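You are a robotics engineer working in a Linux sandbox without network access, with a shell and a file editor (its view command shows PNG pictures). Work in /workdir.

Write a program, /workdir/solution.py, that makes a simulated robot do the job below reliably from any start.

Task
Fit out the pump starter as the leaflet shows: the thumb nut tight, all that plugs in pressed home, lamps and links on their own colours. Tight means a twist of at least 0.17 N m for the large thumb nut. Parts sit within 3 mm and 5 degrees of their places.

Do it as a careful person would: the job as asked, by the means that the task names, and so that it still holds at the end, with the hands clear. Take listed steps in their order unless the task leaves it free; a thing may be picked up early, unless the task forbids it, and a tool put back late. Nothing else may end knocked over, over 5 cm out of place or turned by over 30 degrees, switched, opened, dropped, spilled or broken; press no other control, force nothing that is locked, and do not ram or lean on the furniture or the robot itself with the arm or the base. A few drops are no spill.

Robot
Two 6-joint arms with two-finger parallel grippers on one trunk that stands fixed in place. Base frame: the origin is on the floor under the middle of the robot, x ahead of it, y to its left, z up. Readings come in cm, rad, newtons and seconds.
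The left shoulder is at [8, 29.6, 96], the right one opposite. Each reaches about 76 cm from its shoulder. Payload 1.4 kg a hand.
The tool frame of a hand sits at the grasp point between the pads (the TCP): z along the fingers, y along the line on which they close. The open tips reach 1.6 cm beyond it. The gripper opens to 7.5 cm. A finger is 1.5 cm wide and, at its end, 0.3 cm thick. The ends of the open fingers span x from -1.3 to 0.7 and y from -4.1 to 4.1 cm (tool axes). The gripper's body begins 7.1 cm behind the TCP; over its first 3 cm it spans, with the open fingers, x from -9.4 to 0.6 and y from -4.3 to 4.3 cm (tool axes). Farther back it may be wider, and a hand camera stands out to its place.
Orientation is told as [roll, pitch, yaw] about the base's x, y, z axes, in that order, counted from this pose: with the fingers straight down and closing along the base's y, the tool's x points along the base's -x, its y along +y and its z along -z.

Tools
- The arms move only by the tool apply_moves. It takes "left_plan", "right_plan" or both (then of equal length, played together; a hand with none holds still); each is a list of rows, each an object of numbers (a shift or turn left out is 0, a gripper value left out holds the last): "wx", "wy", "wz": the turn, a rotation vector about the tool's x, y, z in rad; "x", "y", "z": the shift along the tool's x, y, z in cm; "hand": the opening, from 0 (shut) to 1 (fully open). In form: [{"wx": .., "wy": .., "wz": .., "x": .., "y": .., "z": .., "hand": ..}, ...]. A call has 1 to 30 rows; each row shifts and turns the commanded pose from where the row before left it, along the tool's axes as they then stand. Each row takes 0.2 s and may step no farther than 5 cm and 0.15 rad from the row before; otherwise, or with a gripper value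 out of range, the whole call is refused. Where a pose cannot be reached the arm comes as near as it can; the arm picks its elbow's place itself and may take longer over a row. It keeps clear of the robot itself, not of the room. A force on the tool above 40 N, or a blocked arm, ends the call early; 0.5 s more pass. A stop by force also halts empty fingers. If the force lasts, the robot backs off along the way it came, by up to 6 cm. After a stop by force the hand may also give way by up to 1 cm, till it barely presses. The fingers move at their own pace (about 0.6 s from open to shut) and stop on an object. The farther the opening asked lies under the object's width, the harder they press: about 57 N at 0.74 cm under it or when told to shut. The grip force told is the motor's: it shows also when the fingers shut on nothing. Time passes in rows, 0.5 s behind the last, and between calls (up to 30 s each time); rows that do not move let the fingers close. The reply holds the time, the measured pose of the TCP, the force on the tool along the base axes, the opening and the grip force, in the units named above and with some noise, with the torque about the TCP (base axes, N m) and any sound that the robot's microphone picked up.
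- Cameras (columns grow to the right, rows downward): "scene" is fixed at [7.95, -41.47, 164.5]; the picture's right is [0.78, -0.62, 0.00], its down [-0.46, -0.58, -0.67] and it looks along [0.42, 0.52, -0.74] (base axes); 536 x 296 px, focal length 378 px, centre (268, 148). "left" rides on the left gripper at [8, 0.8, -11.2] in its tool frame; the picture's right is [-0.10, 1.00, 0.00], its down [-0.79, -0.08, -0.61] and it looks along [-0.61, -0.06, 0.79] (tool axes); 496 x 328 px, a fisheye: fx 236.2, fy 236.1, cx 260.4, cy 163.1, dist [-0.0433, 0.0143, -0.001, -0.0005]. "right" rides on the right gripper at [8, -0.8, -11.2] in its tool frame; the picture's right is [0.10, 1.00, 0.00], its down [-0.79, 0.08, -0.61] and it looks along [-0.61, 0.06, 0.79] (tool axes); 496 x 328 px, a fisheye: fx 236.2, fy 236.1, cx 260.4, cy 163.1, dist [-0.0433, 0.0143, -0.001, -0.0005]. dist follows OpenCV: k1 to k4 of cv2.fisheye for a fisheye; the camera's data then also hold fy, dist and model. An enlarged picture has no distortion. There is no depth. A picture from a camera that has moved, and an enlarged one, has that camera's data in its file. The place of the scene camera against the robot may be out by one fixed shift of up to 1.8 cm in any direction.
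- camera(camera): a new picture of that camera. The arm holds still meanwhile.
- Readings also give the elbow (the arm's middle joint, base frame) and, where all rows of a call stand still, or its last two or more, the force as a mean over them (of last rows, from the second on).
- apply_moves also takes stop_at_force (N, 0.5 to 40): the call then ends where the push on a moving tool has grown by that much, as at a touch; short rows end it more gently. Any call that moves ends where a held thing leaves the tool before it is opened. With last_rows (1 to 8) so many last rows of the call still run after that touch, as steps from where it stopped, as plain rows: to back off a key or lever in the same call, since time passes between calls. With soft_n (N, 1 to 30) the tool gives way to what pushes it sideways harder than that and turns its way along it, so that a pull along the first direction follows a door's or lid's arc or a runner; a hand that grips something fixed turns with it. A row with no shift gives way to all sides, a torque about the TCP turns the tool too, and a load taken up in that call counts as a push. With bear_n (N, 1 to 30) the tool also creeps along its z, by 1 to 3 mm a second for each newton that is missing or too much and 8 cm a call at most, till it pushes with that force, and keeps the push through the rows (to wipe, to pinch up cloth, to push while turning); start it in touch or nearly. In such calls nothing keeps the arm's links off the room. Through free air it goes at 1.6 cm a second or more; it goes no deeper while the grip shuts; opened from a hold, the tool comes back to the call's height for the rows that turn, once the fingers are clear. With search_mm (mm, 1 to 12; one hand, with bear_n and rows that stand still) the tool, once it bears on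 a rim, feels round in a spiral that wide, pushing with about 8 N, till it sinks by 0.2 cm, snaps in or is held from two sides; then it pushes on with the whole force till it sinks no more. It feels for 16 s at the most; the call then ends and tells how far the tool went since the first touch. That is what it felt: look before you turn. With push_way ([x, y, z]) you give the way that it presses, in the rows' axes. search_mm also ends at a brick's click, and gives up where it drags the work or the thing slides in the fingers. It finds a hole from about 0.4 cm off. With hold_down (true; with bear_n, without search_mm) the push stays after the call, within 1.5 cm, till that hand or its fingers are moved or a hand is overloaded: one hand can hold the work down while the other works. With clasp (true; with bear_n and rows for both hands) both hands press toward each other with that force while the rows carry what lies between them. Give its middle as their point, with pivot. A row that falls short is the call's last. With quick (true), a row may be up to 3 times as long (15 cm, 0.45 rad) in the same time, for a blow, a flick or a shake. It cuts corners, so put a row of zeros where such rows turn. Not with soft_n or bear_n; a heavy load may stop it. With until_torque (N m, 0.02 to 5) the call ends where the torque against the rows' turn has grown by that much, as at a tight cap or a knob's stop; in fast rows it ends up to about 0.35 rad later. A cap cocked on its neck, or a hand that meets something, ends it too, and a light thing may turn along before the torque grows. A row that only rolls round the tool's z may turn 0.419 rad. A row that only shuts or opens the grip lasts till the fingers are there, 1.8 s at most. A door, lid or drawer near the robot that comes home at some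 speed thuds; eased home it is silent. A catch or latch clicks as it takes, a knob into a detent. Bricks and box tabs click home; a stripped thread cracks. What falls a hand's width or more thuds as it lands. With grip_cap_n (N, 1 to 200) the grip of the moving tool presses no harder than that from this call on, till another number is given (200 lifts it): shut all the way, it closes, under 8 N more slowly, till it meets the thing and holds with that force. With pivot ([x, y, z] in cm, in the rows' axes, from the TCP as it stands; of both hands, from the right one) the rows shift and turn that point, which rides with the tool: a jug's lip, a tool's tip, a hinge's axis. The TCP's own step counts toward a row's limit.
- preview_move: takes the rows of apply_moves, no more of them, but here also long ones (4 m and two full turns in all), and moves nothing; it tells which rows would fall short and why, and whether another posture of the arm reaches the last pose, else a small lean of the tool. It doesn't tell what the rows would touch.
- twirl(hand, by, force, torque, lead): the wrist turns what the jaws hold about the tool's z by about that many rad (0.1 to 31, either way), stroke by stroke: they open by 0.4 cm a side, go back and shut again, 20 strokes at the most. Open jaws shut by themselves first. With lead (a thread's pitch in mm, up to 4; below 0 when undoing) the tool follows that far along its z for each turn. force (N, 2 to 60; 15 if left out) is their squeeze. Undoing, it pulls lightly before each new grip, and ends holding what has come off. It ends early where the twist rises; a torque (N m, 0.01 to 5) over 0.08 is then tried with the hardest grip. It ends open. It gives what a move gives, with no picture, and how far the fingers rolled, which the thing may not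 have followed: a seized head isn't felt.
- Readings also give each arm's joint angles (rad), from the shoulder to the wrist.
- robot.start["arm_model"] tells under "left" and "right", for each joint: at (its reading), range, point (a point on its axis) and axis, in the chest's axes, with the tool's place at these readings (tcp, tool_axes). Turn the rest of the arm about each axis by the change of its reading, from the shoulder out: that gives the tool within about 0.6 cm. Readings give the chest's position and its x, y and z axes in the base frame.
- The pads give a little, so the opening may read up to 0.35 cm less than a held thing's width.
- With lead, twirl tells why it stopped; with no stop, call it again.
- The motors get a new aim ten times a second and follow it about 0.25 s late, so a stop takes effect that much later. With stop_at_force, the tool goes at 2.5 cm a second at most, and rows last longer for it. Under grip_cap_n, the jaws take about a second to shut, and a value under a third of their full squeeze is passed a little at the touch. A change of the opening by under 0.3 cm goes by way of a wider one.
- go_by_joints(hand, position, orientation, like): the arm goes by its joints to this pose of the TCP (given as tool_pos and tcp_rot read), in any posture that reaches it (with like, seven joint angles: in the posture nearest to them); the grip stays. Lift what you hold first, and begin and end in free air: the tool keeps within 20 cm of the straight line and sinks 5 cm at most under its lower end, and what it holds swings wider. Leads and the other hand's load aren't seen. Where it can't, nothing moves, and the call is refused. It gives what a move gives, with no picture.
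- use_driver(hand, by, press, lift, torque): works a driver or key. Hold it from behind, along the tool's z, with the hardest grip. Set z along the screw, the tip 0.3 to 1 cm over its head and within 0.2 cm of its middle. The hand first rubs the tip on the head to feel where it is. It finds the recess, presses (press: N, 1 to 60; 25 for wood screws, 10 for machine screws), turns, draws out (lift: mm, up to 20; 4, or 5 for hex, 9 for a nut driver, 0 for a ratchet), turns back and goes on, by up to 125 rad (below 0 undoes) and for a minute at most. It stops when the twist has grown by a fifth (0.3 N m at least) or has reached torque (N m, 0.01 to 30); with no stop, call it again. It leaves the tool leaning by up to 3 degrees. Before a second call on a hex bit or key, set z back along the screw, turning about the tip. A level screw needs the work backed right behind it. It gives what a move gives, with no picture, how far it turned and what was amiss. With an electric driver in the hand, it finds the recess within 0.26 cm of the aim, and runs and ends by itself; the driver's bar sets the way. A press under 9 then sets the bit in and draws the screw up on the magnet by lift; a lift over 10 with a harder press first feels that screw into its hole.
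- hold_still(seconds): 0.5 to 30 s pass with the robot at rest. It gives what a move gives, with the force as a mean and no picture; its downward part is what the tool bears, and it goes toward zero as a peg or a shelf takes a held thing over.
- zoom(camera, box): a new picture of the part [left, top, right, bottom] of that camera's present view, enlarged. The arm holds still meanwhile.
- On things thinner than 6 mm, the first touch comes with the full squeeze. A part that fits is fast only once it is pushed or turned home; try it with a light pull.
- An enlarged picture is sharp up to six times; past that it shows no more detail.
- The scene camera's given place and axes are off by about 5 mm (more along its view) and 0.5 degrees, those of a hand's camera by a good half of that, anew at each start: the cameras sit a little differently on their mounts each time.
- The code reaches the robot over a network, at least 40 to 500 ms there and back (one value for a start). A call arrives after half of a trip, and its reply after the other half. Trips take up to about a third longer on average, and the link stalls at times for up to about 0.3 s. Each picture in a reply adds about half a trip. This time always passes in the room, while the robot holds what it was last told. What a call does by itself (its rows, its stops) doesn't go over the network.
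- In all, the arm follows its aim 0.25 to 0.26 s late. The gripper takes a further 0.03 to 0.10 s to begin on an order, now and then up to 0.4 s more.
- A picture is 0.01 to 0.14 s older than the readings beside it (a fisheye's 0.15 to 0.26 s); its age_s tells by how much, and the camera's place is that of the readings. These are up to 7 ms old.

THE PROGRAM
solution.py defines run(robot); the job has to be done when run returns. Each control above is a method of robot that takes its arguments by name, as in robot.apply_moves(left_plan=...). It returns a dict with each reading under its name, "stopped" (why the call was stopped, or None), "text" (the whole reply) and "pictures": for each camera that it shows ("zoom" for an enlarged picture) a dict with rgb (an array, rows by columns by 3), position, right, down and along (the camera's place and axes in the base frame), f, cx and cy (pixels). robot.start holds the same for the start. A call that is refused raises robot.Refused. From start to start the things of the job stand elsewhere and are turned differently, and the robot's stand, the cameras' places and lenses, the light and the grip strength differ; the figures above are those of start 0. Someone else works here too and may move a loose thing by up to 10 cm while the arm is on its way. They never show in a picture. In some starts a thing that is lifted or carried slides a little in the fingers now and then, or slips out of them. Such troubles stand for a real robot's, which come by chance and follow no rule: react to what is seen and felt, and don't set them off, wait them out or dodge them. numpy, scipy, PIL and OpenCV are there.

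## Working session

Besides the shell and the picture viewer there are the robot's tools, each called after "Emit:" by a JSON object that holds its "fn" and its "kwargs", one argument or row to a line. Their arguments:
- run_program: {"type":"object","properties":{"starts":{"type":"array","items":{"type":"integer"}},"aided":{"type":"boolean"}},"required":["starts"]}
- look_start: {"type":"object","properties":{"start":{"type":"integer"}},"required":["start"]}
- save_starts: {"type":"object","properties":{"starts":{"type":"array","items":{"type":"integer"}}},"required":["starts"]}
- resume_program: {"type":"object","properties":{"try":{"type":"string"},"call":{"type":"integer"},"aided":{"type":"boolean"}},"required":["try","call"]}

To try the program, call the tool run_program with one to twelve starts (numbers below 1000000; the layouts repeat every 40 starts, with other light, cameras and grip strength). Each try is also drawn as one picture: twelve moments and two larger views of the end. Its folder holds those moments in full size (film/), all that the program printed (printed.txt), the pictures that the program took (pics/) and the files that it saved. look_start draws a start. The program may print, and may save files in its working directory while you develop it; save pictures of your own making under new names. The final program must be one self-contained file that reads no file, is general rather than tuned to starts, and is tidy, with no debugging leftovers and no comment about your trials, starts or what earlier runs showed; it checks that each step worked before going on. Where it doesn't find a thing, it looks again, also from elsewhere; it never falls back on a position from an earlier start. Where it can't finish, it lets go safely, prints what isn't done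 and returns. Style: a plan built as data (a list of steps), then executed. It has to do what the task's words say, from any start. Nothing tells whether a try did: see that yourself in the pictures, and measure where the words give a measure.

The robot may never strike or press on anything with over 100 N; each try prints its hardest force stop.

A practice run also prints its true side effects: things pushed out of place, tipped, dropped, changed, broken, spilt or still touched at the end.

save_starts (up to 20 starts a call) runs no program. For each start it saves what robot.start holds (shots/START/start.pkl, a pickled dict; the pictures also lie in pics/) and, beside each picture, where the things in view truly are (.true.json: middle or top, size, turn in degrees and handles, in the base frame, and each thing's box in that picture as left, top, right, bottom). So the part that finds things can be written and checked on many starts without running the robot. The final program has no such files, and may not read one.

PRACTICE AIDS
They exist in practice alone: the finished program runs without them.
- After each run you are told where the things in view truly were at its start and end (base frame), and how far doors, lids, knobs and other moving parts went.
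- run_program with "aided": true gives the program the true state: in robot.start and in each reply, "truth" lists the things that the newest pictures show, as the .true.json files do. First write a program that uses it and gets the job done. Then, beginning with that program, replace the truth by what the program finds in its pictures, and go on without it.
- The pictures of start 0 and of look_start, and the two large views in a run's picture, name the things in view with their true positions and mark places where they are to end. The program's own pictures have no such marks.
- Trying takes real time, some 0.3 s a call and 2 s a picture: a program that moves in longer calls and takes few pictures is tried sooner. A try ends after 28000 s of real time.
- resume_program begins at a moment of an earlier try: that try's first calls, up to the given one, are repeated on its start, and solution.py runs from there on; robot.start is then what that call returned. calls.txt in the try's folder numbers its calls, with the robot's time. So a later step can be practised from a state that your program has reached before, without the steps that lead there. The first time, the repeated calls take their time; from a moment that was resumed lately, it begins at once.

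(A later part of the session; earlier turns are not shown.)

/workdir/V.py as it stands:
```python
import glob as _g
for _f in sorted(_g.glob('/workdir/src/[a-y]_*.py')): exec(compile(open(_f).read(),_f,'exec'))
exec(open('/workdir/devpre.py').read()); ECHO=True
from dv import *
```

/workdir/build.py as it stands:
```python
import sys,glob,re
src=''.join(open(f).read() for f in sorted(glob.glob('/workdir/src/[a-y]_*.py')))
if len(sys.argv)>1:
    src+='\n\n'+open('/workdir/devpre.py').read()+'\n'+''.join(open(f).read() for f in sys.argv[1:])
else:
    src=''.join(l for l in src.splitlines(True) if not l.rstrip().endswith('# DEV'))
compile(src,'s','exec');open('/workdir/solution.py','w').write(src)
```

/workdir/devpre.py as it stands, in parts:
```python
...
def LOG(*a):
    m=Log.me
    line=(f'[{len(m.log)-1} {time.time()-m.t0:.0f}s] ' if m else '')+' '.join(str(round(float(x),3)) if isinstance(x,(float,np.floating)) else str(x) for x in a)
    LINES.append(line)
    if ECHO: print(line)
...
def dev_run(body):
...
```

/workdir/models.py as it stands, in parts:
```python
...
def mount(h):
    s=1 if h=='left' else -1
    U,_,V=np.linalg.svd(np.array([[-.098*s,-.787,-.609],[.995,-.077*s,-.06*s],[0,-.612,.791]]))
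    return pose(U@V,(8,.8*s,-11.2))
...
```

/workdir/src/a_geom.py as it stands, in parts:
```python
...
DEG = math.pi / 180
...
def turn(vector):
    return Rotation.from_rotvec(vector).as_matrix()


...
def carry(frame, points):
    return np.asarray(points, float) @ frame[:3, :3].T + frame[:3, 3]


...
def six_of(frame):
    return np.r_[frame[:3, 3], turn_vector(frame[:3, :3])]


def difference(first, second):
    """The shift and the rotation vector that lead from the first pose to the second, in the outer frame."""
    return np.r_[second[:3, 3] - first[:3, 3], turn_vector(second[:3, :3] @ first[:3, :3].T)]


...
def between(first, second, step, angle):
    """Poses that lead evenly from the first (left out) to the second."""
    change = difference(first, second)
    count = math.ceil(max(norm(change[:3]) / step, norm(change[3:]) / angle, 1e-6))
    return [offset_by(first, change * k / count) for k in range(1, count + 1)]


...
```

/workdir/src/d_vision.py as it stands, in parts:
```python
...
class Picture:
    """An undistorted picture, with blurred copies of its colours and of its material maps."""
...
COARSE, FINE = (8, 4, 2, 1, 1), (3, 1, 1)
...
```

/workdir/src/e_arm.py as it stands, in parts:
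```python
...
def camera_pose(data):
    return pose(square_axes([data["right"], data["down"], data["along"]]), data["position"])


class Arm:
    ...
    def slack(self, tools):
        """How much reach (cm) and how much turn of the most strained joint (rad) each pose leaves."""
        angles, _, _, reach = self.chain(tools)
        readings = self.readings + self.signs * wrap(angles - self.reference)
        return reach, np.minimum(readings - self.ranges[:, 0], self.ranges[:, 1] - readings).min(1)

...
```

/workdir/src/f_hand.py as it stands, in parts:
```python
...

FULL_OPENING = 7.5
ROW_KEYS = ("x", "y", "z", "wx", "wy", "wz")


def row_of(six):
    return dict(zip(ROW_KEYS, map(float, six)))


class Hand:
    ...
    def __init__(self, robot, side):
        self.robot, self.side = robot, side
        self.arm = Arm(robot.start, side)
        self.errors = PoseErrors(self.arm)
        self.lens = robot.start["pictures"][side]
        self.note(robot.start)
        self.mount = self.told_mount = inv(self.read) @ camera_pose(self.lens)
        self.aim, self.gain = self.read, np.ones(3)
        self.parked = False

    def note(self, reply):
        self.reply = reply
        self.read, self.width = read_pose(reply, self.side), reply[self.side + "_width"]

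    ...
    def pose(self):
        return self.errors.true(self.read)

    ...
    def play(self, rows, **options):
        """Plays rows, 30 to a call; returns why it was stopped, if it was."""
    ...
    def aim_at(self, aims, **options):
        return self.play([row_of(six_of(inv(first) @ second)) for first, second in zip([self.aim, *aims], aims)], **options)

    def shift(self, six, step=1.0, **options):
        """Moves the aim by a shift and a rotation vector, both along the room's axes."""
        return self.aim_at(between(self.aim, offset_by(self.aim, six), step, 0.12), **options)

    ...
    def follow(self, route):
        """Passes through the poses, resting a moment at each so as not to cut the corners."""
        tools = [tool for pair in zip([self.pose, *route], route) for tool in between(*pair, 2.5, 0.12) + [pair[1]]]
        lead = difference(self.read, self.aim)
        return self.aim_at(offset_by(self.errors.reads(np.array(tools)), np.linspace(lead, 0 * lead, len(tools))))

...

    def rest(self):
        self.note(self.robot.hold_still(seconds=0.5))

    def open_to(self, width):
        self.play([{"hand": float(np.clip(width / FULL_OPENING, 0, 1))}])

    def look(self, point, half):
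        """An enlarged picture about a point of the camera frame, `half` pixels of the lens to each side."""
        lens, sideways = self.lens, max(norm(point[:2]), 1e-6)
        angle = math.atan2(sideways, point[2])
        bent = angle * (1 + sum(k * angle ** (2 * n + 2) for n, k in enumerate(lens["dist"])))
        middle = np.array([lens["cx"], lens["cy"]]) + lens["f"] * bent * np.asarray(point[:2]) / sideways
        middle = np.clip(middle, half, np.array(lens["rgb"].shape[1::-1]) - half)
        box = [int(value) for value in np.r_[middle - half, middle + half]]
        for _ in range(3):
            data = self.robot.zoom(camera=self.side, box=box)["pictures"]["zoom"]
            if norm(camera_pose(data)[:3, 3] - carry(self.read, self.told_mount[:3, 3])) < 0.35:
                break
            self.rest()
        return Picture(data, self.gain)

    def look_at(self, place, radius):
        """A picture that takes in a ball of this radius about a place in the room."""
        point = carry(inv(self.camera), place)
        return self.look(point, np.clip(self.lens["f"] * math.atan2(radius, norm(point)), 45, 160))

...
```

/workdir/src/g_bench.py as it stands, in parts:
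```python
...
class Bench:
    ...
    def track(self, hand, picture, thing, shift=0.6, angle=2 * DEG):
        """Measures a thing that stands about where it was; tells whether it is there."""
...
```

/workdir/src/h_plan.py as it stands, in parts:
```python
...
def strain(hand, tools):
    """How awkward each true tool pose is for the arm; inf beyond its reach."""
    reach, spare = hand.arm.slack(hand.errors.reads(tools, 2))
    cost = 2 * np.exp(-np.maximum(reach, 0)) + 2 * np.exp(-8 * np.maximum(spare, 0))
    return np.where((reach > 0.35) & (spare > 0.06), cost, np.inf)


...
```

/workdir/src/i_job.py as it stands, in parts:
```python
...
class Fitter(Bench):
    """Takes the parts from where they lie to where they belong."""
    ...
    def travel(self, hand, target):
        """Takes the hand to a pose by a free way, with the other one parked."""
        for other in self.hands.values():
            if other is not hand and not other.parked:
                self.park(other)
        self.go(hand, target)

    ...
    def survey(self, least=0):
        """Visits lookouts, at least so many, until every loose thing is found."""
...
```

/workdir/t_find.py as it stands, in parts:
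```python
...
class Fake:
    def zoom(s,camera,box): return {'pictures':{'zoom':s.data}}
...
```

```bash
cd /workdir; for s in 1 2 3; do echo == $s; grep -E 'err|Trace|Error' runs/012_start$s/lines.txt | sed -E 's/^\[[^]]*\] //; s/ +/ /g' | cut -c1-200; done
```

```text
== 1
first 0.89 err [-1.169 -1.13 -0.173 -0.038 0.005 -0.02 ] q [ 0.208 1.117 0. 0.607 0.918 1.005 -0.733] aim-q [-0.002 -0.016 0.011 -0.013 0.008 0.003] [ 6.47 -0.84 0.87]
j2 +1 0.91 err [-1.049 -1.065 -0.154 -0.034 0.002 -0.016] q [ 0.208 1.093 0. 0.705 0.897 1.002 -0.735] aim-q [-0.002 0.009 -0.008 0.007 0.003 -0. ] [ 0. -0.04 0.49]
j2 -1 0.88 err [-1.262 -1.097 -0.195 -0.038 0.004 -0.018] q [ 0.208 1.108 0. 0.628 0.911 1. -0.735] aim-q [-0.002 -0.013 -0.001 -0.012 0.001 -0.001] [-0.73 0.19 -1.25]
j2 -1 0.91 err [-1.388 -1.182 -0.204 -0.041 0.007 -0.023] q [ 0.211 1.11 0. 0.565 0.895 1. -0.731] aim-q [ 0.001 -0.012 -0.02 0.004 0.001 0.003] [ 2.79 -0.31 -0.68]
j2 +1 0.9 err [-1.27 -1.159 -0.133 -0.039 0.003 -0.018] q [ 0.211 1.101 0. 0.606 0.906 1. -0.731] aim-q [ 0. -0.003 0.019 -0.005 -0.001 0.001] [0.55 0.29 0.41]
j1 +1 0.89 err [-1.243 -1.158 -0.163 -0.036 0.002 -0.019] q [ 0.211 1.126 0. 0.642 0.894 1. -0.733] aim-q [ 0. 0.022 -0.015 0.003 -0. 0.001] [-5.07 0.89 -0.01]
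j1 -1 0.87 err [-1.305 -1.139 -0.204 -0.037 0.005 -0.021] q [ 0.211 1.124 0. 0.597 0.916 1. -0.733] aim-q [ 0.001 -0.02 0.015 -0.006 0.002 0.004] [ 1.95 -0.19 -0.33]
j1 -1 0.9 err [-1.269 -1.211 -0.147 -0.04 0.005 -0.021] q [ 0.211 1.063 0. 0.63 0.895 1. -0.733] aim-q [ 0. -0.017 -0.001 0.001 -0. 0.002] [ 2.93 -0.37 0.05]
j1 +1 0.88 err [-1.379 -1.285 -0.14 -0.039 0.004 -0.022] q [ 0.208 1.098 0. 0.597 0.92 0.997 -0.737] aim-q [-0.002 -0.002 0.03 -0.021 -0.004 -0.002] [-2.53 0.32 0.09]
j3 +1 0.9 err [-1.259 -1.202 -0.226 -0.033 0.002 -0.02 ] q [ 0.208 1.105 0. 0.6 1.014 0.997 -0.738] aim-q [-0.003 -0.006 0.025 -0.013 -0.002 -0.005] [-1.06 0.07 0.2 ]
j3 -1 0.89 err [-1.39 -1.291 -0.151 -0.038 0.003 -0.023] q [ 0.208 1.107 0. 0.604 0.913 0.997 -0.738] aim-q [-0.003 -0.007 0.018 -0.009 -0.004 -0.003] [-3.96 0.56 -0.55]
j3 -1 0.89 err [-1.468 -1.418 -0.136 -0.045 0.006 -0.028] q [ 0.209 1.115 0. 0.602 0.817 0.997 -0.737] aim-q [-0.001 -0.016 0.022 -0.016 -0.002 -0.002] [-2.79 0.6 -0.6 ]
j3 +1 0.88 err [-1.422 -1.249 -0.193 -0.039 0.003 -0.021] q [ 0.208 1.124 0. 0.574 0.927 0.997 -0.738] aim-q [-0.002 -0.028 0.054 -0.029 -0.003 -0.004] [-0.96 0.1 -0.26]
j0 +1 0.87 err [-1.126 -1.451 -0.139 -0.04 0.002 -0.025] q [ 0.161 1.117 0. 0.592 0.913 0.998 -0.735] aim-q [ 0.001 -0.016 0.025 -0.009 -0. 0.002] [ 0.39 -0.21 0.02]
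j0 -1 0.88 err [-1.224 -1.13 -0.168 -0.039 0.003 -0.02 ] q [ 0.206 1.107 0. 0.62 0.902 0.997 -0.733] aim-q [-0.003 -0.008 0.005 -0.002 -0.002 0.003] [ 2.81 -0.21 0.22]
j0 -1 0.9 err [-1.478 -1.08 -0.214 -0.038 0.006 -0.02 ] q [ 0.258 1.1 0. 0.637 0.892 0.997 -0.735] aim-q [-0.002 -0.005 -0.006 0.004 -0.003 0. ] [ 1.2 0. -0.3]
j0 +1 0.88 err [-1.332 -1.353 -0.15 -0.038 0.005 -0.025] q [ 0.213 1.101 0. 0.639 0.89 0.998 -0.735] aim-q [ 0.003 0.002 -0.024 0.018 -0. 0.002] [ 0.94 -0.28 -0.14]
== 2
first 0.88 err [ 0.45 1.382 -0.21 0.008 -0.058 0.009] q [ 0.197 1.061 0. 0.663 0.871 0.96 -0.714] aim-q [-0.006 0.014 -0. -0.003 0.007 0.002] [ 3.13 -0.12 1.14]
j2 +1 0.86 err [ 0.443 1.315 -0.229 0.01 -0.061 0.006] q [ 0.197 1.068 0. 0.731 0.873 0.956 -0.716] aim-q [-0.006 0.01 0.004 0.001 0.003 0.002] [ 0.81 -0.04 0.93]
j2 -1 0.89 err [ 0.407 1.367 -0.226 0.009 -0.059 0.008] q [ 0.199 1.068 0. 0.682 0.862 0.955 -0.717] aim-q [-0.005 0.007 -0.022 0.009 0.002 0. ] [-0.43 -0.03 -0.55]
j2 -1 0.91 err [ 0.364 1.404 -0.198 0.008 -0.056 0.01 ] q [ 0.201 1.079 0. 0.588 0.866 0.956 -0.716] aim-q [-0.004 -0.003 -0.009 0.005 0.003 0.001] [ 3.02 -0.23 0.55]
j2 +1 0.89 err [ 0.435 1.358 -0.209 0.008 -0.059 0.009] q [ 0.201 1.066 0. 0.665 0.862 0.955 -0.716] aim-q [-0.003 0.01 -0.008 0.008 0. -0.001] [-1.09 0.47 0.22]
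j1 +1 0.83 err [ 0.381 1.407 -0.187 0.007 -0.062 0.012] q [ 0.202 1.103 0. 0.677 0.859 0.955 -0.716] aim-q [-0.001 0.021 -0.013 0.007 0.001 -0.001] [-2.19 0.61 0.55]
j1 -1 0.85 err [ 0.353 1.366 -0.263 0.009 -0.058 0.008] q [ 0.202 1.086 0. 0.684 0.857 0.955 -0.716] aim-q [-0.002 -0.008 -0.03 0.017 0.002 0.001] [ 1.7 -0.19 -1.29]
j1 -1 0.91 err [ 0.386 1.353 -0.21 0.009 -0.058 0.01 ] q [ 0.202 1.026 0. 0.689 0.853 0.955 -0.716] aim-q [-0.002 -0.003 -0.026 0.015 0.001 0. ] [ 1.95 -0.08 -0.26]
j1 +1 0.89 err [ 0.385 1.321 -0.177 0.008 -0.058 0.008] q [ 0.202 1.061 0. 0.653 0.871 0.955 -0.716] aim-q [-0.002 0.018 0.001 0.004 0.002 0.002] [0.04 0.15 0.9 ]
j3 +1 0.89 err [ 0.371 1.286 -0.253 0.009 -0.06 0.008] q [ 0.201 1.073 0. 0.639 0.974 0.955 -0.717] aim-q [-0.003 0.002 0.02 -0.002 0.001 -0. ] [-0.99 0.08 0.5 ]
j3 -1 0.91 err [ 0.365 1.302 -0.21 0.009 -0.059 0.007] q [ 0.202 1.079 0. 0.644 0.883 0.955 -0.716] aim-q [-0.002 -0.002 0.015 -0.013 0.002 0.001] [-4. 0.66 -0.68]
j3 -1 0.9 err [ 0.32 1.325 -0.166 0.008 -0.057 0.009] q [ 0.202 1.082 0. 0.628 0.798 0.955 -0.716] aim-q [-0.002 -0.004 0.027 -0.025 0.001 0.002] [-2.97 0.67 -0.05]
j3 +1 0.91 err [ 0.334 1.213 -0.195 0.009 -0.058 0.006] q [ 0.201 1.087 0. 0.625 0.887 0.955 -0.716] aim-q [-0.004 -0.01 0.029 -0.012 0.001 0.001] [-1.45 0.21 -0.08]
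j0 +1 0.85 err [ 0.238 1.163 -0.222 0.009 -0.058 0.006] q [ 0.155 1.084 0. 0.637 0.883 0.956 -0.716] aim-q [ 0.001 -0.011 0.027 -0.015 0.002 -0. ] [-1.58 -0.18 -0.03]
j0 -1 0.89 err [ 0.381 1.325 -0.22 0.009 -0.058 0.008] q [ 0.202 1.082 0. 0.639 0.881 0.955 -0.714] aim-q [-0.002 -0.005 0.019 -0.009 0.002 0.003] [-0.08 -0.02 0.39]
j0 -1 0.92 err [ 0.409 1.335 -0.263 0.004 -0.061 0.009] q [ 0.251 1.082 0. 0.642 0.878 0.953 -0.716] aim-q [-0.003 -0.008 0.022 -0.01 0.001 0.001] [-3.86 1.1 -0.51]
j0 +1 0.9 err [ 0.323 1.116 -0.221 0.008 -0.058 0.005] q [ 0.206 1.08 0. 0.648 0.874 0.955 -0.717] aim-q [ 0.002 -0.006 0.013 -0.005 0.002 -0.002] [ 0.95 -0.3 0.26]
== 3
first 0.93 err [ 0.208 -0.246 -0.631 0.017 0.055 -0.009] q [ 0.206 1.009 0. 0.723 0.785 0.967 -0.714] aim-q [ 0.003 0.019 -0.01 0.01 0.008 0.006] [-4.81 0.47 -0.5 ]
j2 +1 0.86 err [ 0.137 -0.202 -0.538 0.019 0.054 -0.008] q [ 0.206 1.021 0. 0.791 0.794 0.96 -0.716] aim-q [0.001 0.006 0.005 0. 0.001 0.004] [ 1.18 -0.25 1.01]
j2 -1 0.91 err [ 0.207 -0.145 -0.634 0.017 0.055 -0.008] q [ 0.206 1.019 0. 0.723 0.789 0.96 -0.716] aim-q [ 0.003 0.007 -0.007 0.004 0.002 0.004] [-3.62 0.59 -0.48]
j2 -1 0.84 err [ 0.19 -0.217 -0.801 0.016 0.057 -0.006] q [ 0.204 1.021 0. 0.634 0.794 0.96 -0.717] aim-q [ 0.001 0.004 0.004 -0.004 0. 0.001] [-0.65 0.39 0.42]
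j2 +1 0.9 err [ 0.18 -0.195 -0.69 0.019 0.058 -0.009] q [ 0.206 1.031 0. 0.712 0.796 0.962 -0.717] aim-q [ 0.002 -0.002 -0.004 0.004 0.002 0.004] [ 3.23 -0.39 0.3 ]
j1 +1 0.86 err [ 0.132 -0.165 -0.57 0.017 0.054 -0.005] q [ 0.204 1.061 0. 0.717 0.789 0.96 -0.717] aim-q [ 0.001 0.016 -0.003 0.004 0.002 0.001] [ 0.82 -0.48 0.97]
j1 -1 0.89 err [ 0.144 -0.122 -0.701 0.018 0.056 -0.004] q [ 0.206 1.049 0. 0.712 0.796 0.96 -0.717] aim-q [ 0.002 -0.022 0.004 -0.004 0.001 0.001] [ 1.72 -0.25 -0.72]
j1 -1 0.87 err [ 0.206 -0.177 -0.815 0.019 0.058 -0.005] q [ 0.206 1. 0. 0.696 0.803 0.96 -0.717] aim-q [ 0.001 -0.024 0.022 -0.011 -0.001 0.001] [ 5.68 -1. 0.68]
j1 +1 0.93 err [ 0.192 -0.151 -0.643 0.018 0.055 -0.005] q [ 0.206 1.019 0. 0.71 0.791 0.96 -0.717] aim-q [ 0.002 0.005 0.01 -0. -0. 0. ] [ 0.27 -0.02 0.68]
j3 +1 0.86 err [ 0.118 -0.092 -0.502 0.018 0.053 -0.004] q [ 0.206 1.026 0. 0.71 0.887 0.96 -0.717] aim-q [ 0.002 -0. 0.007 0.004 0.001 0.001] [-1.95 0.51 -0.76]
j3 -1 0.91 err [ 0.229 -0.168 -0.657 0.017 0.056 -0.008] q [ 0.206 1.025 0. 0.71 0.803 0.96 -0.717] aim-q [ 0.002 0.003 0.003 -0.009 0.002 0.002] [-4.05 0.34 -0.43]
j3 -1 0.9 err [ 0.237 -0.23 -0.785 0.016 0.057 -0.006] q [ 0.204 1.026 0. 0.7 0.714 0.962 -0.717] aim-q [ 0.001 -0. 0.017 -0.021 0.001 0.001] [-4.78 0.75 -0.81]
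j3 +1 0.9 err [ 0.214 -0.142 -0.68 0.02 0.057 -0.006] q [ 0.206 1.03 0. 0.723 0.782 0.962 -0.716] aim-q [ 0.002 -0.003 -0.009 0.014 0.001 0.003] [ 0.68 -0.2 -0.43]
j0 +1 0.89 err [ 0.21 -0.266 -0.709 0.014 0.056 -0.006] q [ 0.157 1.028 0. 0.724 0.782 0.96 -0.717] aim-q [ 0.003 -0.003 -0.004 0.009 -0. 0.001] [ 0.12 0.14 -0.02]
j0 -1 0.93 err [ 0.264 -0.013 -0.642 0.017 0.055 -0.002] q [ 0.202 1.026 0. 0.695 0.801 0.96 -0.717] aim-q [-0.001 -0.002 0.027 -0.013 0. 0. ] [-4.35 0.71 -0.62]
j0 -1 0.86 err [ 0.224 0.069 -0.696 0.02 0.056 -0.004] q [ 0.253 1.03 0. 0.707 0.794 0.96 -0.717] aim-q [ 0. -0.002 0.005 0.001 0.001 0.003] [ 1.69 -0.27 0.68]
j0 +1 0.91 err [ 0.139 -0.231 -0.662 0.018 0.056 -0.009] q [ 0.206 1.03 0. 0.696 0.805 0.96 -0.719] aim-q [ 0.003 -0.004 0.02 -0.011 0.001 0.001] [ 2.21 -0.05 0.97]
```

```bash
cd /workdir; cat > x2.py <<'E'
def body(r):
    f=Fitter(r); f.survey(1); h=f.hands['left']
    f.travel(h,pose(turn([1.267,2.041,-0.535]),(63.0,11,90)))
    B=f.board.local.copy()
    h.rest(); pc=h.look_at(carry(B,(2,-2,2)),9); f.track(h,pc,f.board,1.5,3*DEG)
    def burst(tag):
        LOG(tag,h.reply['clock'],h.read[:3,3],np.array(h.reply['left_joint angles']))
        ds=[r.zoom(camera='left',box=[140,20,380,260])['pictures']['zoom'] for k in range(4)]
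        for d in ds:
            read=camera_pose(d)@inv(h.told_mount); pc=Picture(d,h.gain)
            fit=max((f.fit(h,[pc],f.board,B,1.5,3*DEG,s) for s in (COARSE,(16,12,8)+COARSE)),key=lambda x:x.quality)
            true=B@inv(h.mount@fit.pose)
            LOG('   >',round(fit.quality,2),d['age_s'],'read',read[:3,3],'true',true[:3,3],'err',difference(read,true))
        h.rest(); LOG('   >',h.reply['clock'],h.read[:3,3],np.array(h.reply['left_joint angles']))
    for x in (63,65.5,66.5):
        h.follow([pose(turn([1.267,2.041,-0.535]),(x-1,11,92))]); h.rest()
        h.follow([pose(turn([1.267,2.041,-0.535]),(x,11,86))]); burst('> down')
        h.shift(np.array([0,0,-0.7,0,0,0.])); burst('> step')
run=dev_run(body)
E
python build.py x2.py
```

```text
(no output)
```

Emit:
{"fn": "run_program", "kwargs": {
  "starts": [1]
}}

```text
start 1: the program ran to its end; ended at 70 s after 51 calls; force stops 0; side effects: none; picture: runs/013_start1/film.png
truly, at the start (base frame, cm): start capacitor middle [59.9, 27.9, 77.6], turned -93.0 degrees; run capacitor middle [69.0, 26.8, 77.6], turned -87.0 degrees; capacitor strap middle [69.1, -15.7, 76.0], turned -108.0 degrees; fuse carrier middle [50.1, 34.4, 76.5], turned -86.0 degrees; plug-in relay middle [42.4, 33.8, 76.7], turned -86.0 degrees; fuse carrier middle [50.5, 28.8, 76.5], turned -86.0 degrees; plug-in relay middle [42.8, 28.2, 76.7], turned -86.0 degrees; red pilot lamp middle [47.1, -10.0, 76.3], turned -77.0 degrees; red link plug middle [42.3, -15.8, 76.2], turned -77.0 degrees; yellow pilot lamp middle [48.1, -14.3, 76.3], turned -77.0 degrees; yellow link plug middle [40.3, -6.8, 76.2], turned -77.0 degrees; green pilot lamp middle [46.2, -5.7, 76.3], turned -77.0 degrees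; blue link plug middle [41.3, -11.3, 76.2], turned -77.0 degrees; large thumb nut middle [60.7, -16.1, 74.7], turned -85.0 degrees; brown mailer left front ear middle [41.8, -39.5, 74.1], turned to -0.0 degrees (shut 90.0, open 0.0); fuse block middle [46.7, 31.3, 74.7], turned -86.0 degrees
truly, at the end (base frame, cm): start capacitor middle [59.9, 27.9, 77.6], turned -93.0 degrees; run capacitor middle [69.0, 26.8, 77.6], turned -87.0 degrees; capacitor strap middle [69.1, -15.7, 76.0], turned -108.0 degrees; fuse carrier middle [50.1, 34.4, 76.5], turned -86.0 degrees; plug-in relay middle [42.4, 33.8, 76.7], turned -86.0 degrees; fuse carrier middle [50.5, 28.8, 76.5], turned -86.0 degrees; plug-in relay middle [42.8, 28.2, 76.7], turned -86.0 degrees; red pilot lamp middle [47.1, -10.0, 76.3], turned -77.0 degrees; red link plug middle [42.3, -15.8, 76.2], turned -77.0 degrees; yellow pilot lamp middle [48.1, -14.3, 76.3], turned -77.0 degrees; yellow link plug middle [40.3, -6.8, 76.2], turned -77.0 degrees; green pilot lamp middle [46.2, -5.7, 76.3], turned -77.0 degrees; blue link plug middle [41.3, -11.3, 76.2], turned -77.0 degrees; large thumb nut middle [60.7, -16.1, 74.7], turned -85.0 degrees; pump starter leaflet middle [85.9, 12.5, 87.3], turned -94.0 degrees; fuse block middle [46.7, 31.3, 74.7], turned -86.0 degrees
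truly, parts that move: brown mailer left front ear turns from 90 (shut) to 0 (open) degrees: -0 at the start, -0 to -0 on the way, -0 at the end; brown mailer left inner wall turns from 90 (shut) to 0 (open) degrees: 0 at the start, 0 to 0 on the way, 0 at the end
^^^^^^^^^^^^^^^^^
  File "solution.py", line 851, in play
    self.note(self.robot.apply_moves(**{self.side + "_plan": rows[first:first + 30]}, **options))
              ~~~~~~~~~~~~~~~~~~~~~~^^^^^^^^^^^^^^^^^^^^^^^^^^^^^^^^^^^^^^^^^^^^^^^^^^^^^^^^^^^^
  File "solution.py", line 1540, in f
    r=getattr(s.r,n)(**k); s.log.append((n,k,s.slim(r)))
           ~~~~~~~~~~~~^^
Refused: row 2 steps farther than a row can; nothing moved
```

```bash
cd /workdir; for s in 1; do echo == $s; grep -E '>|Trace|Error' runs/013_start$s/lines.txt | sed -E 's/^\[[^]]*\] //; s/ +/ /g' | cut -c1-200; done; tail -22 runs/013_start1/calls.txt | tr '\n' ';'
```

```text
== 1
> down 48.5 [63.17 11.82 87.1 ] [ 0.201 1.04 0. 0.815 0.717 1.005 -0.744]
 > 0.88 0.212 read [63.006 11.95 87.046] true [62.033 10.324 87.047] err [-0.973 -1.626 0. -0.044 0.003 -0.024]
 > 0.88 0.227 read [63.006 11.95 87.036] true [62.034 10.325 87.042] err [-0.972 -1.625 0.006 -0.044 0.003 -0.024]
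 > 0.88 0.206 read [63.006 11.95 87.035] true [62.031 10.328 87.039] err [-0.974 -1.623 0.004 -0.044 0.003 -0.024]
 > 0.88 0.212 read [63.006 11.95 87.035] true [62.031 10.328 87.036] err [-0.975 -1.623 0.001 -0.044 0.003 -0.024]
 > 51.6 [63.16 11.83 87.08] [ 0.201 1.04 0. 0.817 0.717 1.005 -0.744]
> step 52.5 [63.16 11.84 86.26] [ 0.201 1.049 0. 0.829 0.698 1.005 -0.744]
 > 0.9 0.207 read [63.03 11.932 86.181] true [62.04 10.342 86.196] err [-0.991 -1.591 0.015 -0.044 0.004 -0.024]
 > 0.9 0.213 read [63.032 11.943 86.203] true [62.075 10.332 86.19 ] err [-0.957 -1.611 -0.013 -0.045 0.003 -0.024]
 > 0.89 0.218 read [63.031 11.942 86.202] true [62.071 10.333 86.189] err [-0.96 -1.609 -0.012 -0.045 0.003 -0.023]
 > 0.9 0.201 read [63.031 11.942 86.202] true [62.074 10.332 86.184] err [-0.957 -1.61 -0.018 -0.045 0.003 -0.024]
 > 55.9 [63.18 11.84 86.22] [ 0.201 1.049 0. 0.831 0.696 1.005 -0.744]
> down 59.8 [65.73 11.93 85.85] [ 0.19 1.22 0. 0.522 0.812 1.004 -0.756]
 > 0.91 0.227 read [65.583 12.063 85.639] true [63.747 10.559 85.823] err [-1.836 -1.504 0.184 -0.045 -0. -0.022]
 > 0.9 0.222 read [65.253 12.195 84.932] true [63.621 10.575 84.956] err [-1.632 -1.62 0.024 -0.045 -0.002 -0.024]
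 > 0.88 0.215 read [65.193 12.175 84.796] true [63.415 10.633 84.304] err [-1.778 -1.542 -0.492 -0.042 0.012 -0.024]
 > 0.94 0.207 read [65.203 12.175 84.839] true [63.753 10.546 84.743] err [-1.45 -1.63 -0.095 -0.044 0.001 -0.023]
 > 63.1 [65.38 12.06 84.89] [ 0.19 1.225 0. 0.541 0.81 1.004 -0.756]
> step 64.0 [65.31 12.08 84.22] [ 0.19 1.232 0. 0.552 0.798 1.004 -0.756]
 > 0.92 0.212 read [65.098 12.203 83.811] true [63.788 10.547 84.144] err [-1.31 -1.656 0.334 -0.045 -0.004 -0.023]
 > 0.93 0.214 read [65.098 12.202 83.834] true [63.744 10.556 83.735] err [-1.355 -1.646 -0.099 -0.043 0.003 -0.023]
 > 0.93 0.23 read [65.099 12.202 83.834] true [63.746 10.555 83.733] err [-1.352 -1.647 -0.101 -0.043 0.003 -0.023]
 > 0.93 0.202 read [65.099 12.202 83.834] true [63.748 10.556 83.731] err [-1.351 -1.646 -0.103 -0.043 0.003 -0.023]
 > 66.9 [65.27 12.1 83.88] [ 0.19 1.239 0. 0.548 0.799 1.004 -0.756]
Traceback (most recent call last):
29 52.5 s apply_moves;30 52.8 s zoom;31 53.0 s zoom;32 53.3 s zoom;33 53.5 s zoom;34 55.9 s hold_still;35 57.2 s apply_moves;36 58.4 s hold_still;37 59.8 s apply_moves;38 60.0 s zoom;39 60.2 s zoom;40 60.5 s zoom;41 60.7 s zoom;42 63.1 s hold_still;43 64.0 s apply_moves;44 64.1 s zoom;45 64.4 s zoom;46 64.7 s zoom;47 64.9 s zoom;48 66.9 s hold_still;49 68.1 s apply_moves;50 69.3 s hold_still;
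```

```bash
cd /workdir
python - <<'E'
s=open('src/f_hand.py').read()
s=s.replace('''        for _ in range(3):
            data = self.robot.zoom(camera=self.side, box=box)["pictures"]["zoom"]
            if norm(camera_pose(data)[:3, 3] - carry(self.read, self.told_mount[:3, 3])) < 0.35:
                break
            self.rest()
        return Picture(data, self.gain)
''','''        self.rest()
        return Picture(self.robot.zoom(camera=self.side, box=box)["pictures"]["zoom"], self.gain)
''')
s=s.replace('''    def rest(self):
        self.note(self.robot.hold_still(seconds=0.5))
''','''    def rest(self):
        """Waits till the arm has stopped swinging."""
        for _ in range(0 if self.still else 5):
            before = self.read
            self.note(self.robot.hold_still(seconds=0.5))
            self.still = norm(difference(before, self.read)[:3]) < 0.08
            if self.still:
                break
''')
s=s.replace("        self.parked = False\n\n    def note","        self.parked = self.still = False\n\n    def note")
s=s.replace('''        self.parked = False
        for first''','''        self.parked = self.still = False
        if self.arm.slack(self.read[None])[0][0] < STEADY_REACH:
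            rows = rows + [{}] * 3
        for first''')
s=s.replace('''        return self.play([row_of(six_of(inv(first) @ second)) for first, second in zip([self.aim, *aims], aims)], **options)
''','''        aims = [step for pair in zip([self.aim, *aims], aims) for step in between(*pair, 4.0, 0.14)]
        return self.play([row_of(six_of(inv(pair[0]) @ pair[1])) for pair in zip([self.aim, *aims], aims)], **options)
''')
s=s.replace('FULL_OPENING = 7.5\n','FULL_OPENING = 7.5\nSTEADY_REACH = 3.0\n')
open('src/f_hand.py','w').write(s)
s=open('src/h_plan.py').read()
s=s.replace('''    cost = 2 * np.exp(-np.maximum(reach, 0)) + 2 * np.exp(-8 * np.maximum(spare, 0))
    return np.where((reach > 0.35) & (spare > 0.06), cost, np.inf)''','''    cost = 6 * np.exp(-np.maximum(reach, 0) / 1.3) + 2 * np.exp(-8 * np.maximum(spare, 0))
    return np.where((reach > 0.5) & (spare > 0.06), cost, np.inf)''')
open('src/h_plan.py','w').write(s)
E
cat t_plan.py | head -50; cat t_plan3.py; cat models.py | head -30
```

```text
from V import *
import time,sys,json
src=open('models.py').read(); exec(src[src.index('def truth_of'):src.index('def run_views')])
class Fake: pass
def bench_of(i):
    r=Fake();r.start=pickle.load(open(f'shots/{i}/start.pkl','rb'));b=Bench(r);T=truth_of(i)
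    b.board.local=upright(60.47,8.01,74)
    for n,k in zip(('fuse block','lamp block','strap rest','start capacitor','run capacitor','thumb nut'),['fuseblock','lampblock','rest','start','run','nut']): b.things[n].local=T.get(k,upright(60,-12,74))
    return b
def desc(T):
    z=T[:3,2];return f'({T[0,3]:.0f},{T[1,3]:.0f}) tilt {np.degrees(np.arccos(-z[2])):.0f} az {np.degrees(np.arctan2(z[1],z[0])):.0f} yax {np.degrees(np.arctan2(-T[0,1],T[1,1])):.0f}'
if __name__=='__main__':
  print(len(PROBES))
  for i in map(int,sys.argv[1:]):
    b=bench_of(i);ground=np.full(GRID_SHAPE,74,np.float32);print('START',i)
    for p in [t for t in b.things.values() if isinstance(t,Part)]:
        t=time.time();g=grasps_of(p);ter=Terrain(ground,b.known(p));seat=b.board.local@p.seat;out=[]
        for h in b.hands.values():
            c1,t1=best_stances(h,ter,p,p.pose,g,4);c2,t2=best_stances(h,ter,p,seat,g,p.travel+2);c=c1+c2+g.costs;k=c.argmin()
            out.append(f'{h.side[0]} {c1.min():.1f} {c2.min():.1f} '+(f'=> {c[k]:.1f} w{g.widths[k]:.1f} {desc(t1[k])} > {desc(t2[k])}' if np.isfinite(c[k]) else '--'))
        print(f'{p.name[:12]:12s}',len(g.costs),f'{time.time()-t:.1f}s',' | '.join(out))
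        p.holder,p.local=b.board,p.seat
from t_plan import *
G={}
def gr(p):
    if p.name not in G: G[p.name]=grasps_of(p)
    return G[p.name]
ground=np.full(GRID_SHAPE,74,np.float32);cache={}
for i in range(40):
    b=bench_of(i)
    for n in ('start capacitor','run capacitor'): p=b.things[n];p.holder,p.local=b.board,p.seat
    p=b.things['strap'];g=gr(p);ter=Terrain(ground,b.known(p));seat=b.board.local@p.seat
    S=[t.seat[:3,3] for t in b.things.values() if isinstance(t,Part) and t.seat[2,3]==SOCKET_TOP]
    R=[upright(*(a+c)/2,math.atan2(*(a-c)[[0,1]]*[1,-1])) for a,c in itertools.permutations(S,2) if norm(a-c)<6.5 and c[1]>a[1]]
    R=[r@upright(0,0,0,math.pi) if r[0,0]<0 else r for r in R]
    hr,hl=b.hands['right'],b.hands['left'];t=time.time()
    c1,s1=best_stances(hr,ter,p.pose,p.take_up,g,3);res=[]
    lean=lambda k:f'{np.degrees(np.arcsin(g.tools[k][2,1])):.0f}'
    if not cache:
        c4,_=best_stances(hl,ter,seat,p.set_down,g,4)
        for j,r in enumerate(R):
            cache[j]=best_stances(hr,ter,b.board.local@r,p.set_down,g,3)[0],best_stances(hl,ter,b.board.local@r,p.take_up,g,3)
            cb=cache[j][1][0]+c4+g.costs;m=cb.argmin();print(six_of(r)[[0,1,5]].round(1),round(cb[m],2),round(c4[m],2),lean(m),p.take_up[cache[j][1][1][m]].angle/DEG,desc(seat@g.tools[m]))
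    for j,r in enumerate(R):
        c2,(c3,_)=cache[j];ca=c1+c2+g.costs;k=ca.argmin();cb=c3+c4+g.costs;m=cb.argmin();sp=p.take_up[s1[k]]
        res.append((ca[k]+cb[m],f'{six_of(r)[[0,1,5]].round(1)} R {ca[k]:.1f} lean {lean(k)} skew {sp.angle/DEG:.0f} {desc(p.pose@upright(0,0,0,sp.angle)@g.tools[k])} L {cb[m]:.1f} lean {lean(m)}'))
    print(i,min(res)[1] if np.isfinite(min(res)[0]) else f'NONE; best pick {c1.min():.1f}','yaw',round(np.degrees(six_of(p.pose)[5])),round(time.time()-t,1),flush=True)
P0=dict(plL=15.6,plW=23.6,plz0=.6,plz=1.0,plc=.6,plb=.08,skz=2.2,skz0=1.0,skb=.1,
 lkx=-5.9,lky0=6.25,lky1=1.05,lky2=-4.15,lkL=1.7,lkW=3.6,lkz=2.2,
 rlx=-1.6,rly0=8.45,rly1=3.3,rlL=2.5,rlW=3.1,rlz=2.2,
 lpx=-2.1,lpy0=-1.6,lpy1=-5.5,lpy2=-9.45,lpr=1.25,lpz=2.2,
 fux=3.9,fuy0=-4.2,fuy1=-8.6,fuL=5.8,fuW=2.6,fuz=2.2,
 cpx=4.65,cpy0=7.85,cpy1=1.45,cpr0=2.3,cpr1=2.05,cpz=3.,cpb=.04,stx=4.65,sty=4.65,str=.28,stz=9.6,
 # trays
 fbL=15.,fbW=11.2,tz=1.4,tb=.1,tc=.2,fbfx=3.7,fbrx=-4.1,fby=2.8,
 lbL=10.4,lbW=14.,lblx=3.,lbkx=-3.,lblp=4.4,lbkp=4.6,
 reL=2.2,reW=2.8,reh=.5,reb=.04,reL2=2.1,reW2=2.7,reH=3.5,reb2=.12,lbw=1.1,lbz0=1.1,lbz1=2.6,
 fcL=5.,fcW=2.2,fch=1.2,fcb=.2,fcL2=3.4,fcW2=1.4,fcH=3.,fcb2=.2,fcz=1.1,
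 liL=1.2,liW=3.,lih=1.2,lib=.15,liL2=1.1,liW2=2.1,liH=2.4,lib2=.15,liz=1.1,
 lar=.9,lah=.7,lab=.08,lar2=.75,laH=2.7,lah2=2.2,lar3=.3,lar4=.62,lah4=2.5,
 scr=2.,sch=6.5,scb=.15,rcr=1.75,rch=6.5,rcb=.15,cpin=.3,cpH=7.3,
 spL=2.2,spW=8.8,sph=.6,spc=.6,spb=.06,sphy=3.2,sphr=.5,sphr0=.38,
 rsL=4.6,rsW=9.8,rsh=.6,rsb=.1,rsc=.3,rby=1.6,rbW=.7,rbL=4.2,rbz=1.7,rbb=.05,
 ntr=1.2,ntH=1.4,ntz=.4,ntr0=.8,nthr=.33,ntb=.03)
def m_board(p):
    S=[block(0,0,p['plL'],p['plW'],p['plz0'],p['plz'],PLATE,p['plb'],p['plc'])]
    for i,c in enumerate([RED,YELLOW,BLUE]): S.append(block(p['lkx'],p['lky%d'%i],p['lkL'],p['lkW'],p['skz0'],p['lkz'],c,p['skb']))
    for i in range(2):
        S.append(block(p['rlx'],p['rly%d'%i],p['rlL'],p['rlW'],p['skz0'],p['rlz'],BLACK,p['skb']))
        S.append(block(p['fux'],p['fuy%d'%i],p['fuL'],p['fuW'],p['skz0'],p['fuz'],WHITE,p['skb']))
        S.append(drum(p['cpx'],p['cpy%d'%i],p['cpr%d'%i],p['skz0'],p['cpz'],BLACK,p['cpb']))
    for i,c in enumerate([RED,YELLOW,GREEN]): S.append(drum(p['lpx'],p['lpy%d'%i],p['lpr'],p['skz0'],p['lpz'],c,p['skb']))
    S.append(drum(p['stx'],p['sty'],p['str'],p['plz'],p['stz'],-2,.1))
    return Body(S)
def m_relay(p):
    x=-p['reL2']/2
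    return Body([block(0,0,p['reL'],p['reW'],0,p['reh'],BLACK,p['reb']),block(0,0,p['reL2'],p['reW2'],p['reh']-p['reb2'],p['reH'],ORANGE,p['reb2'])],
```

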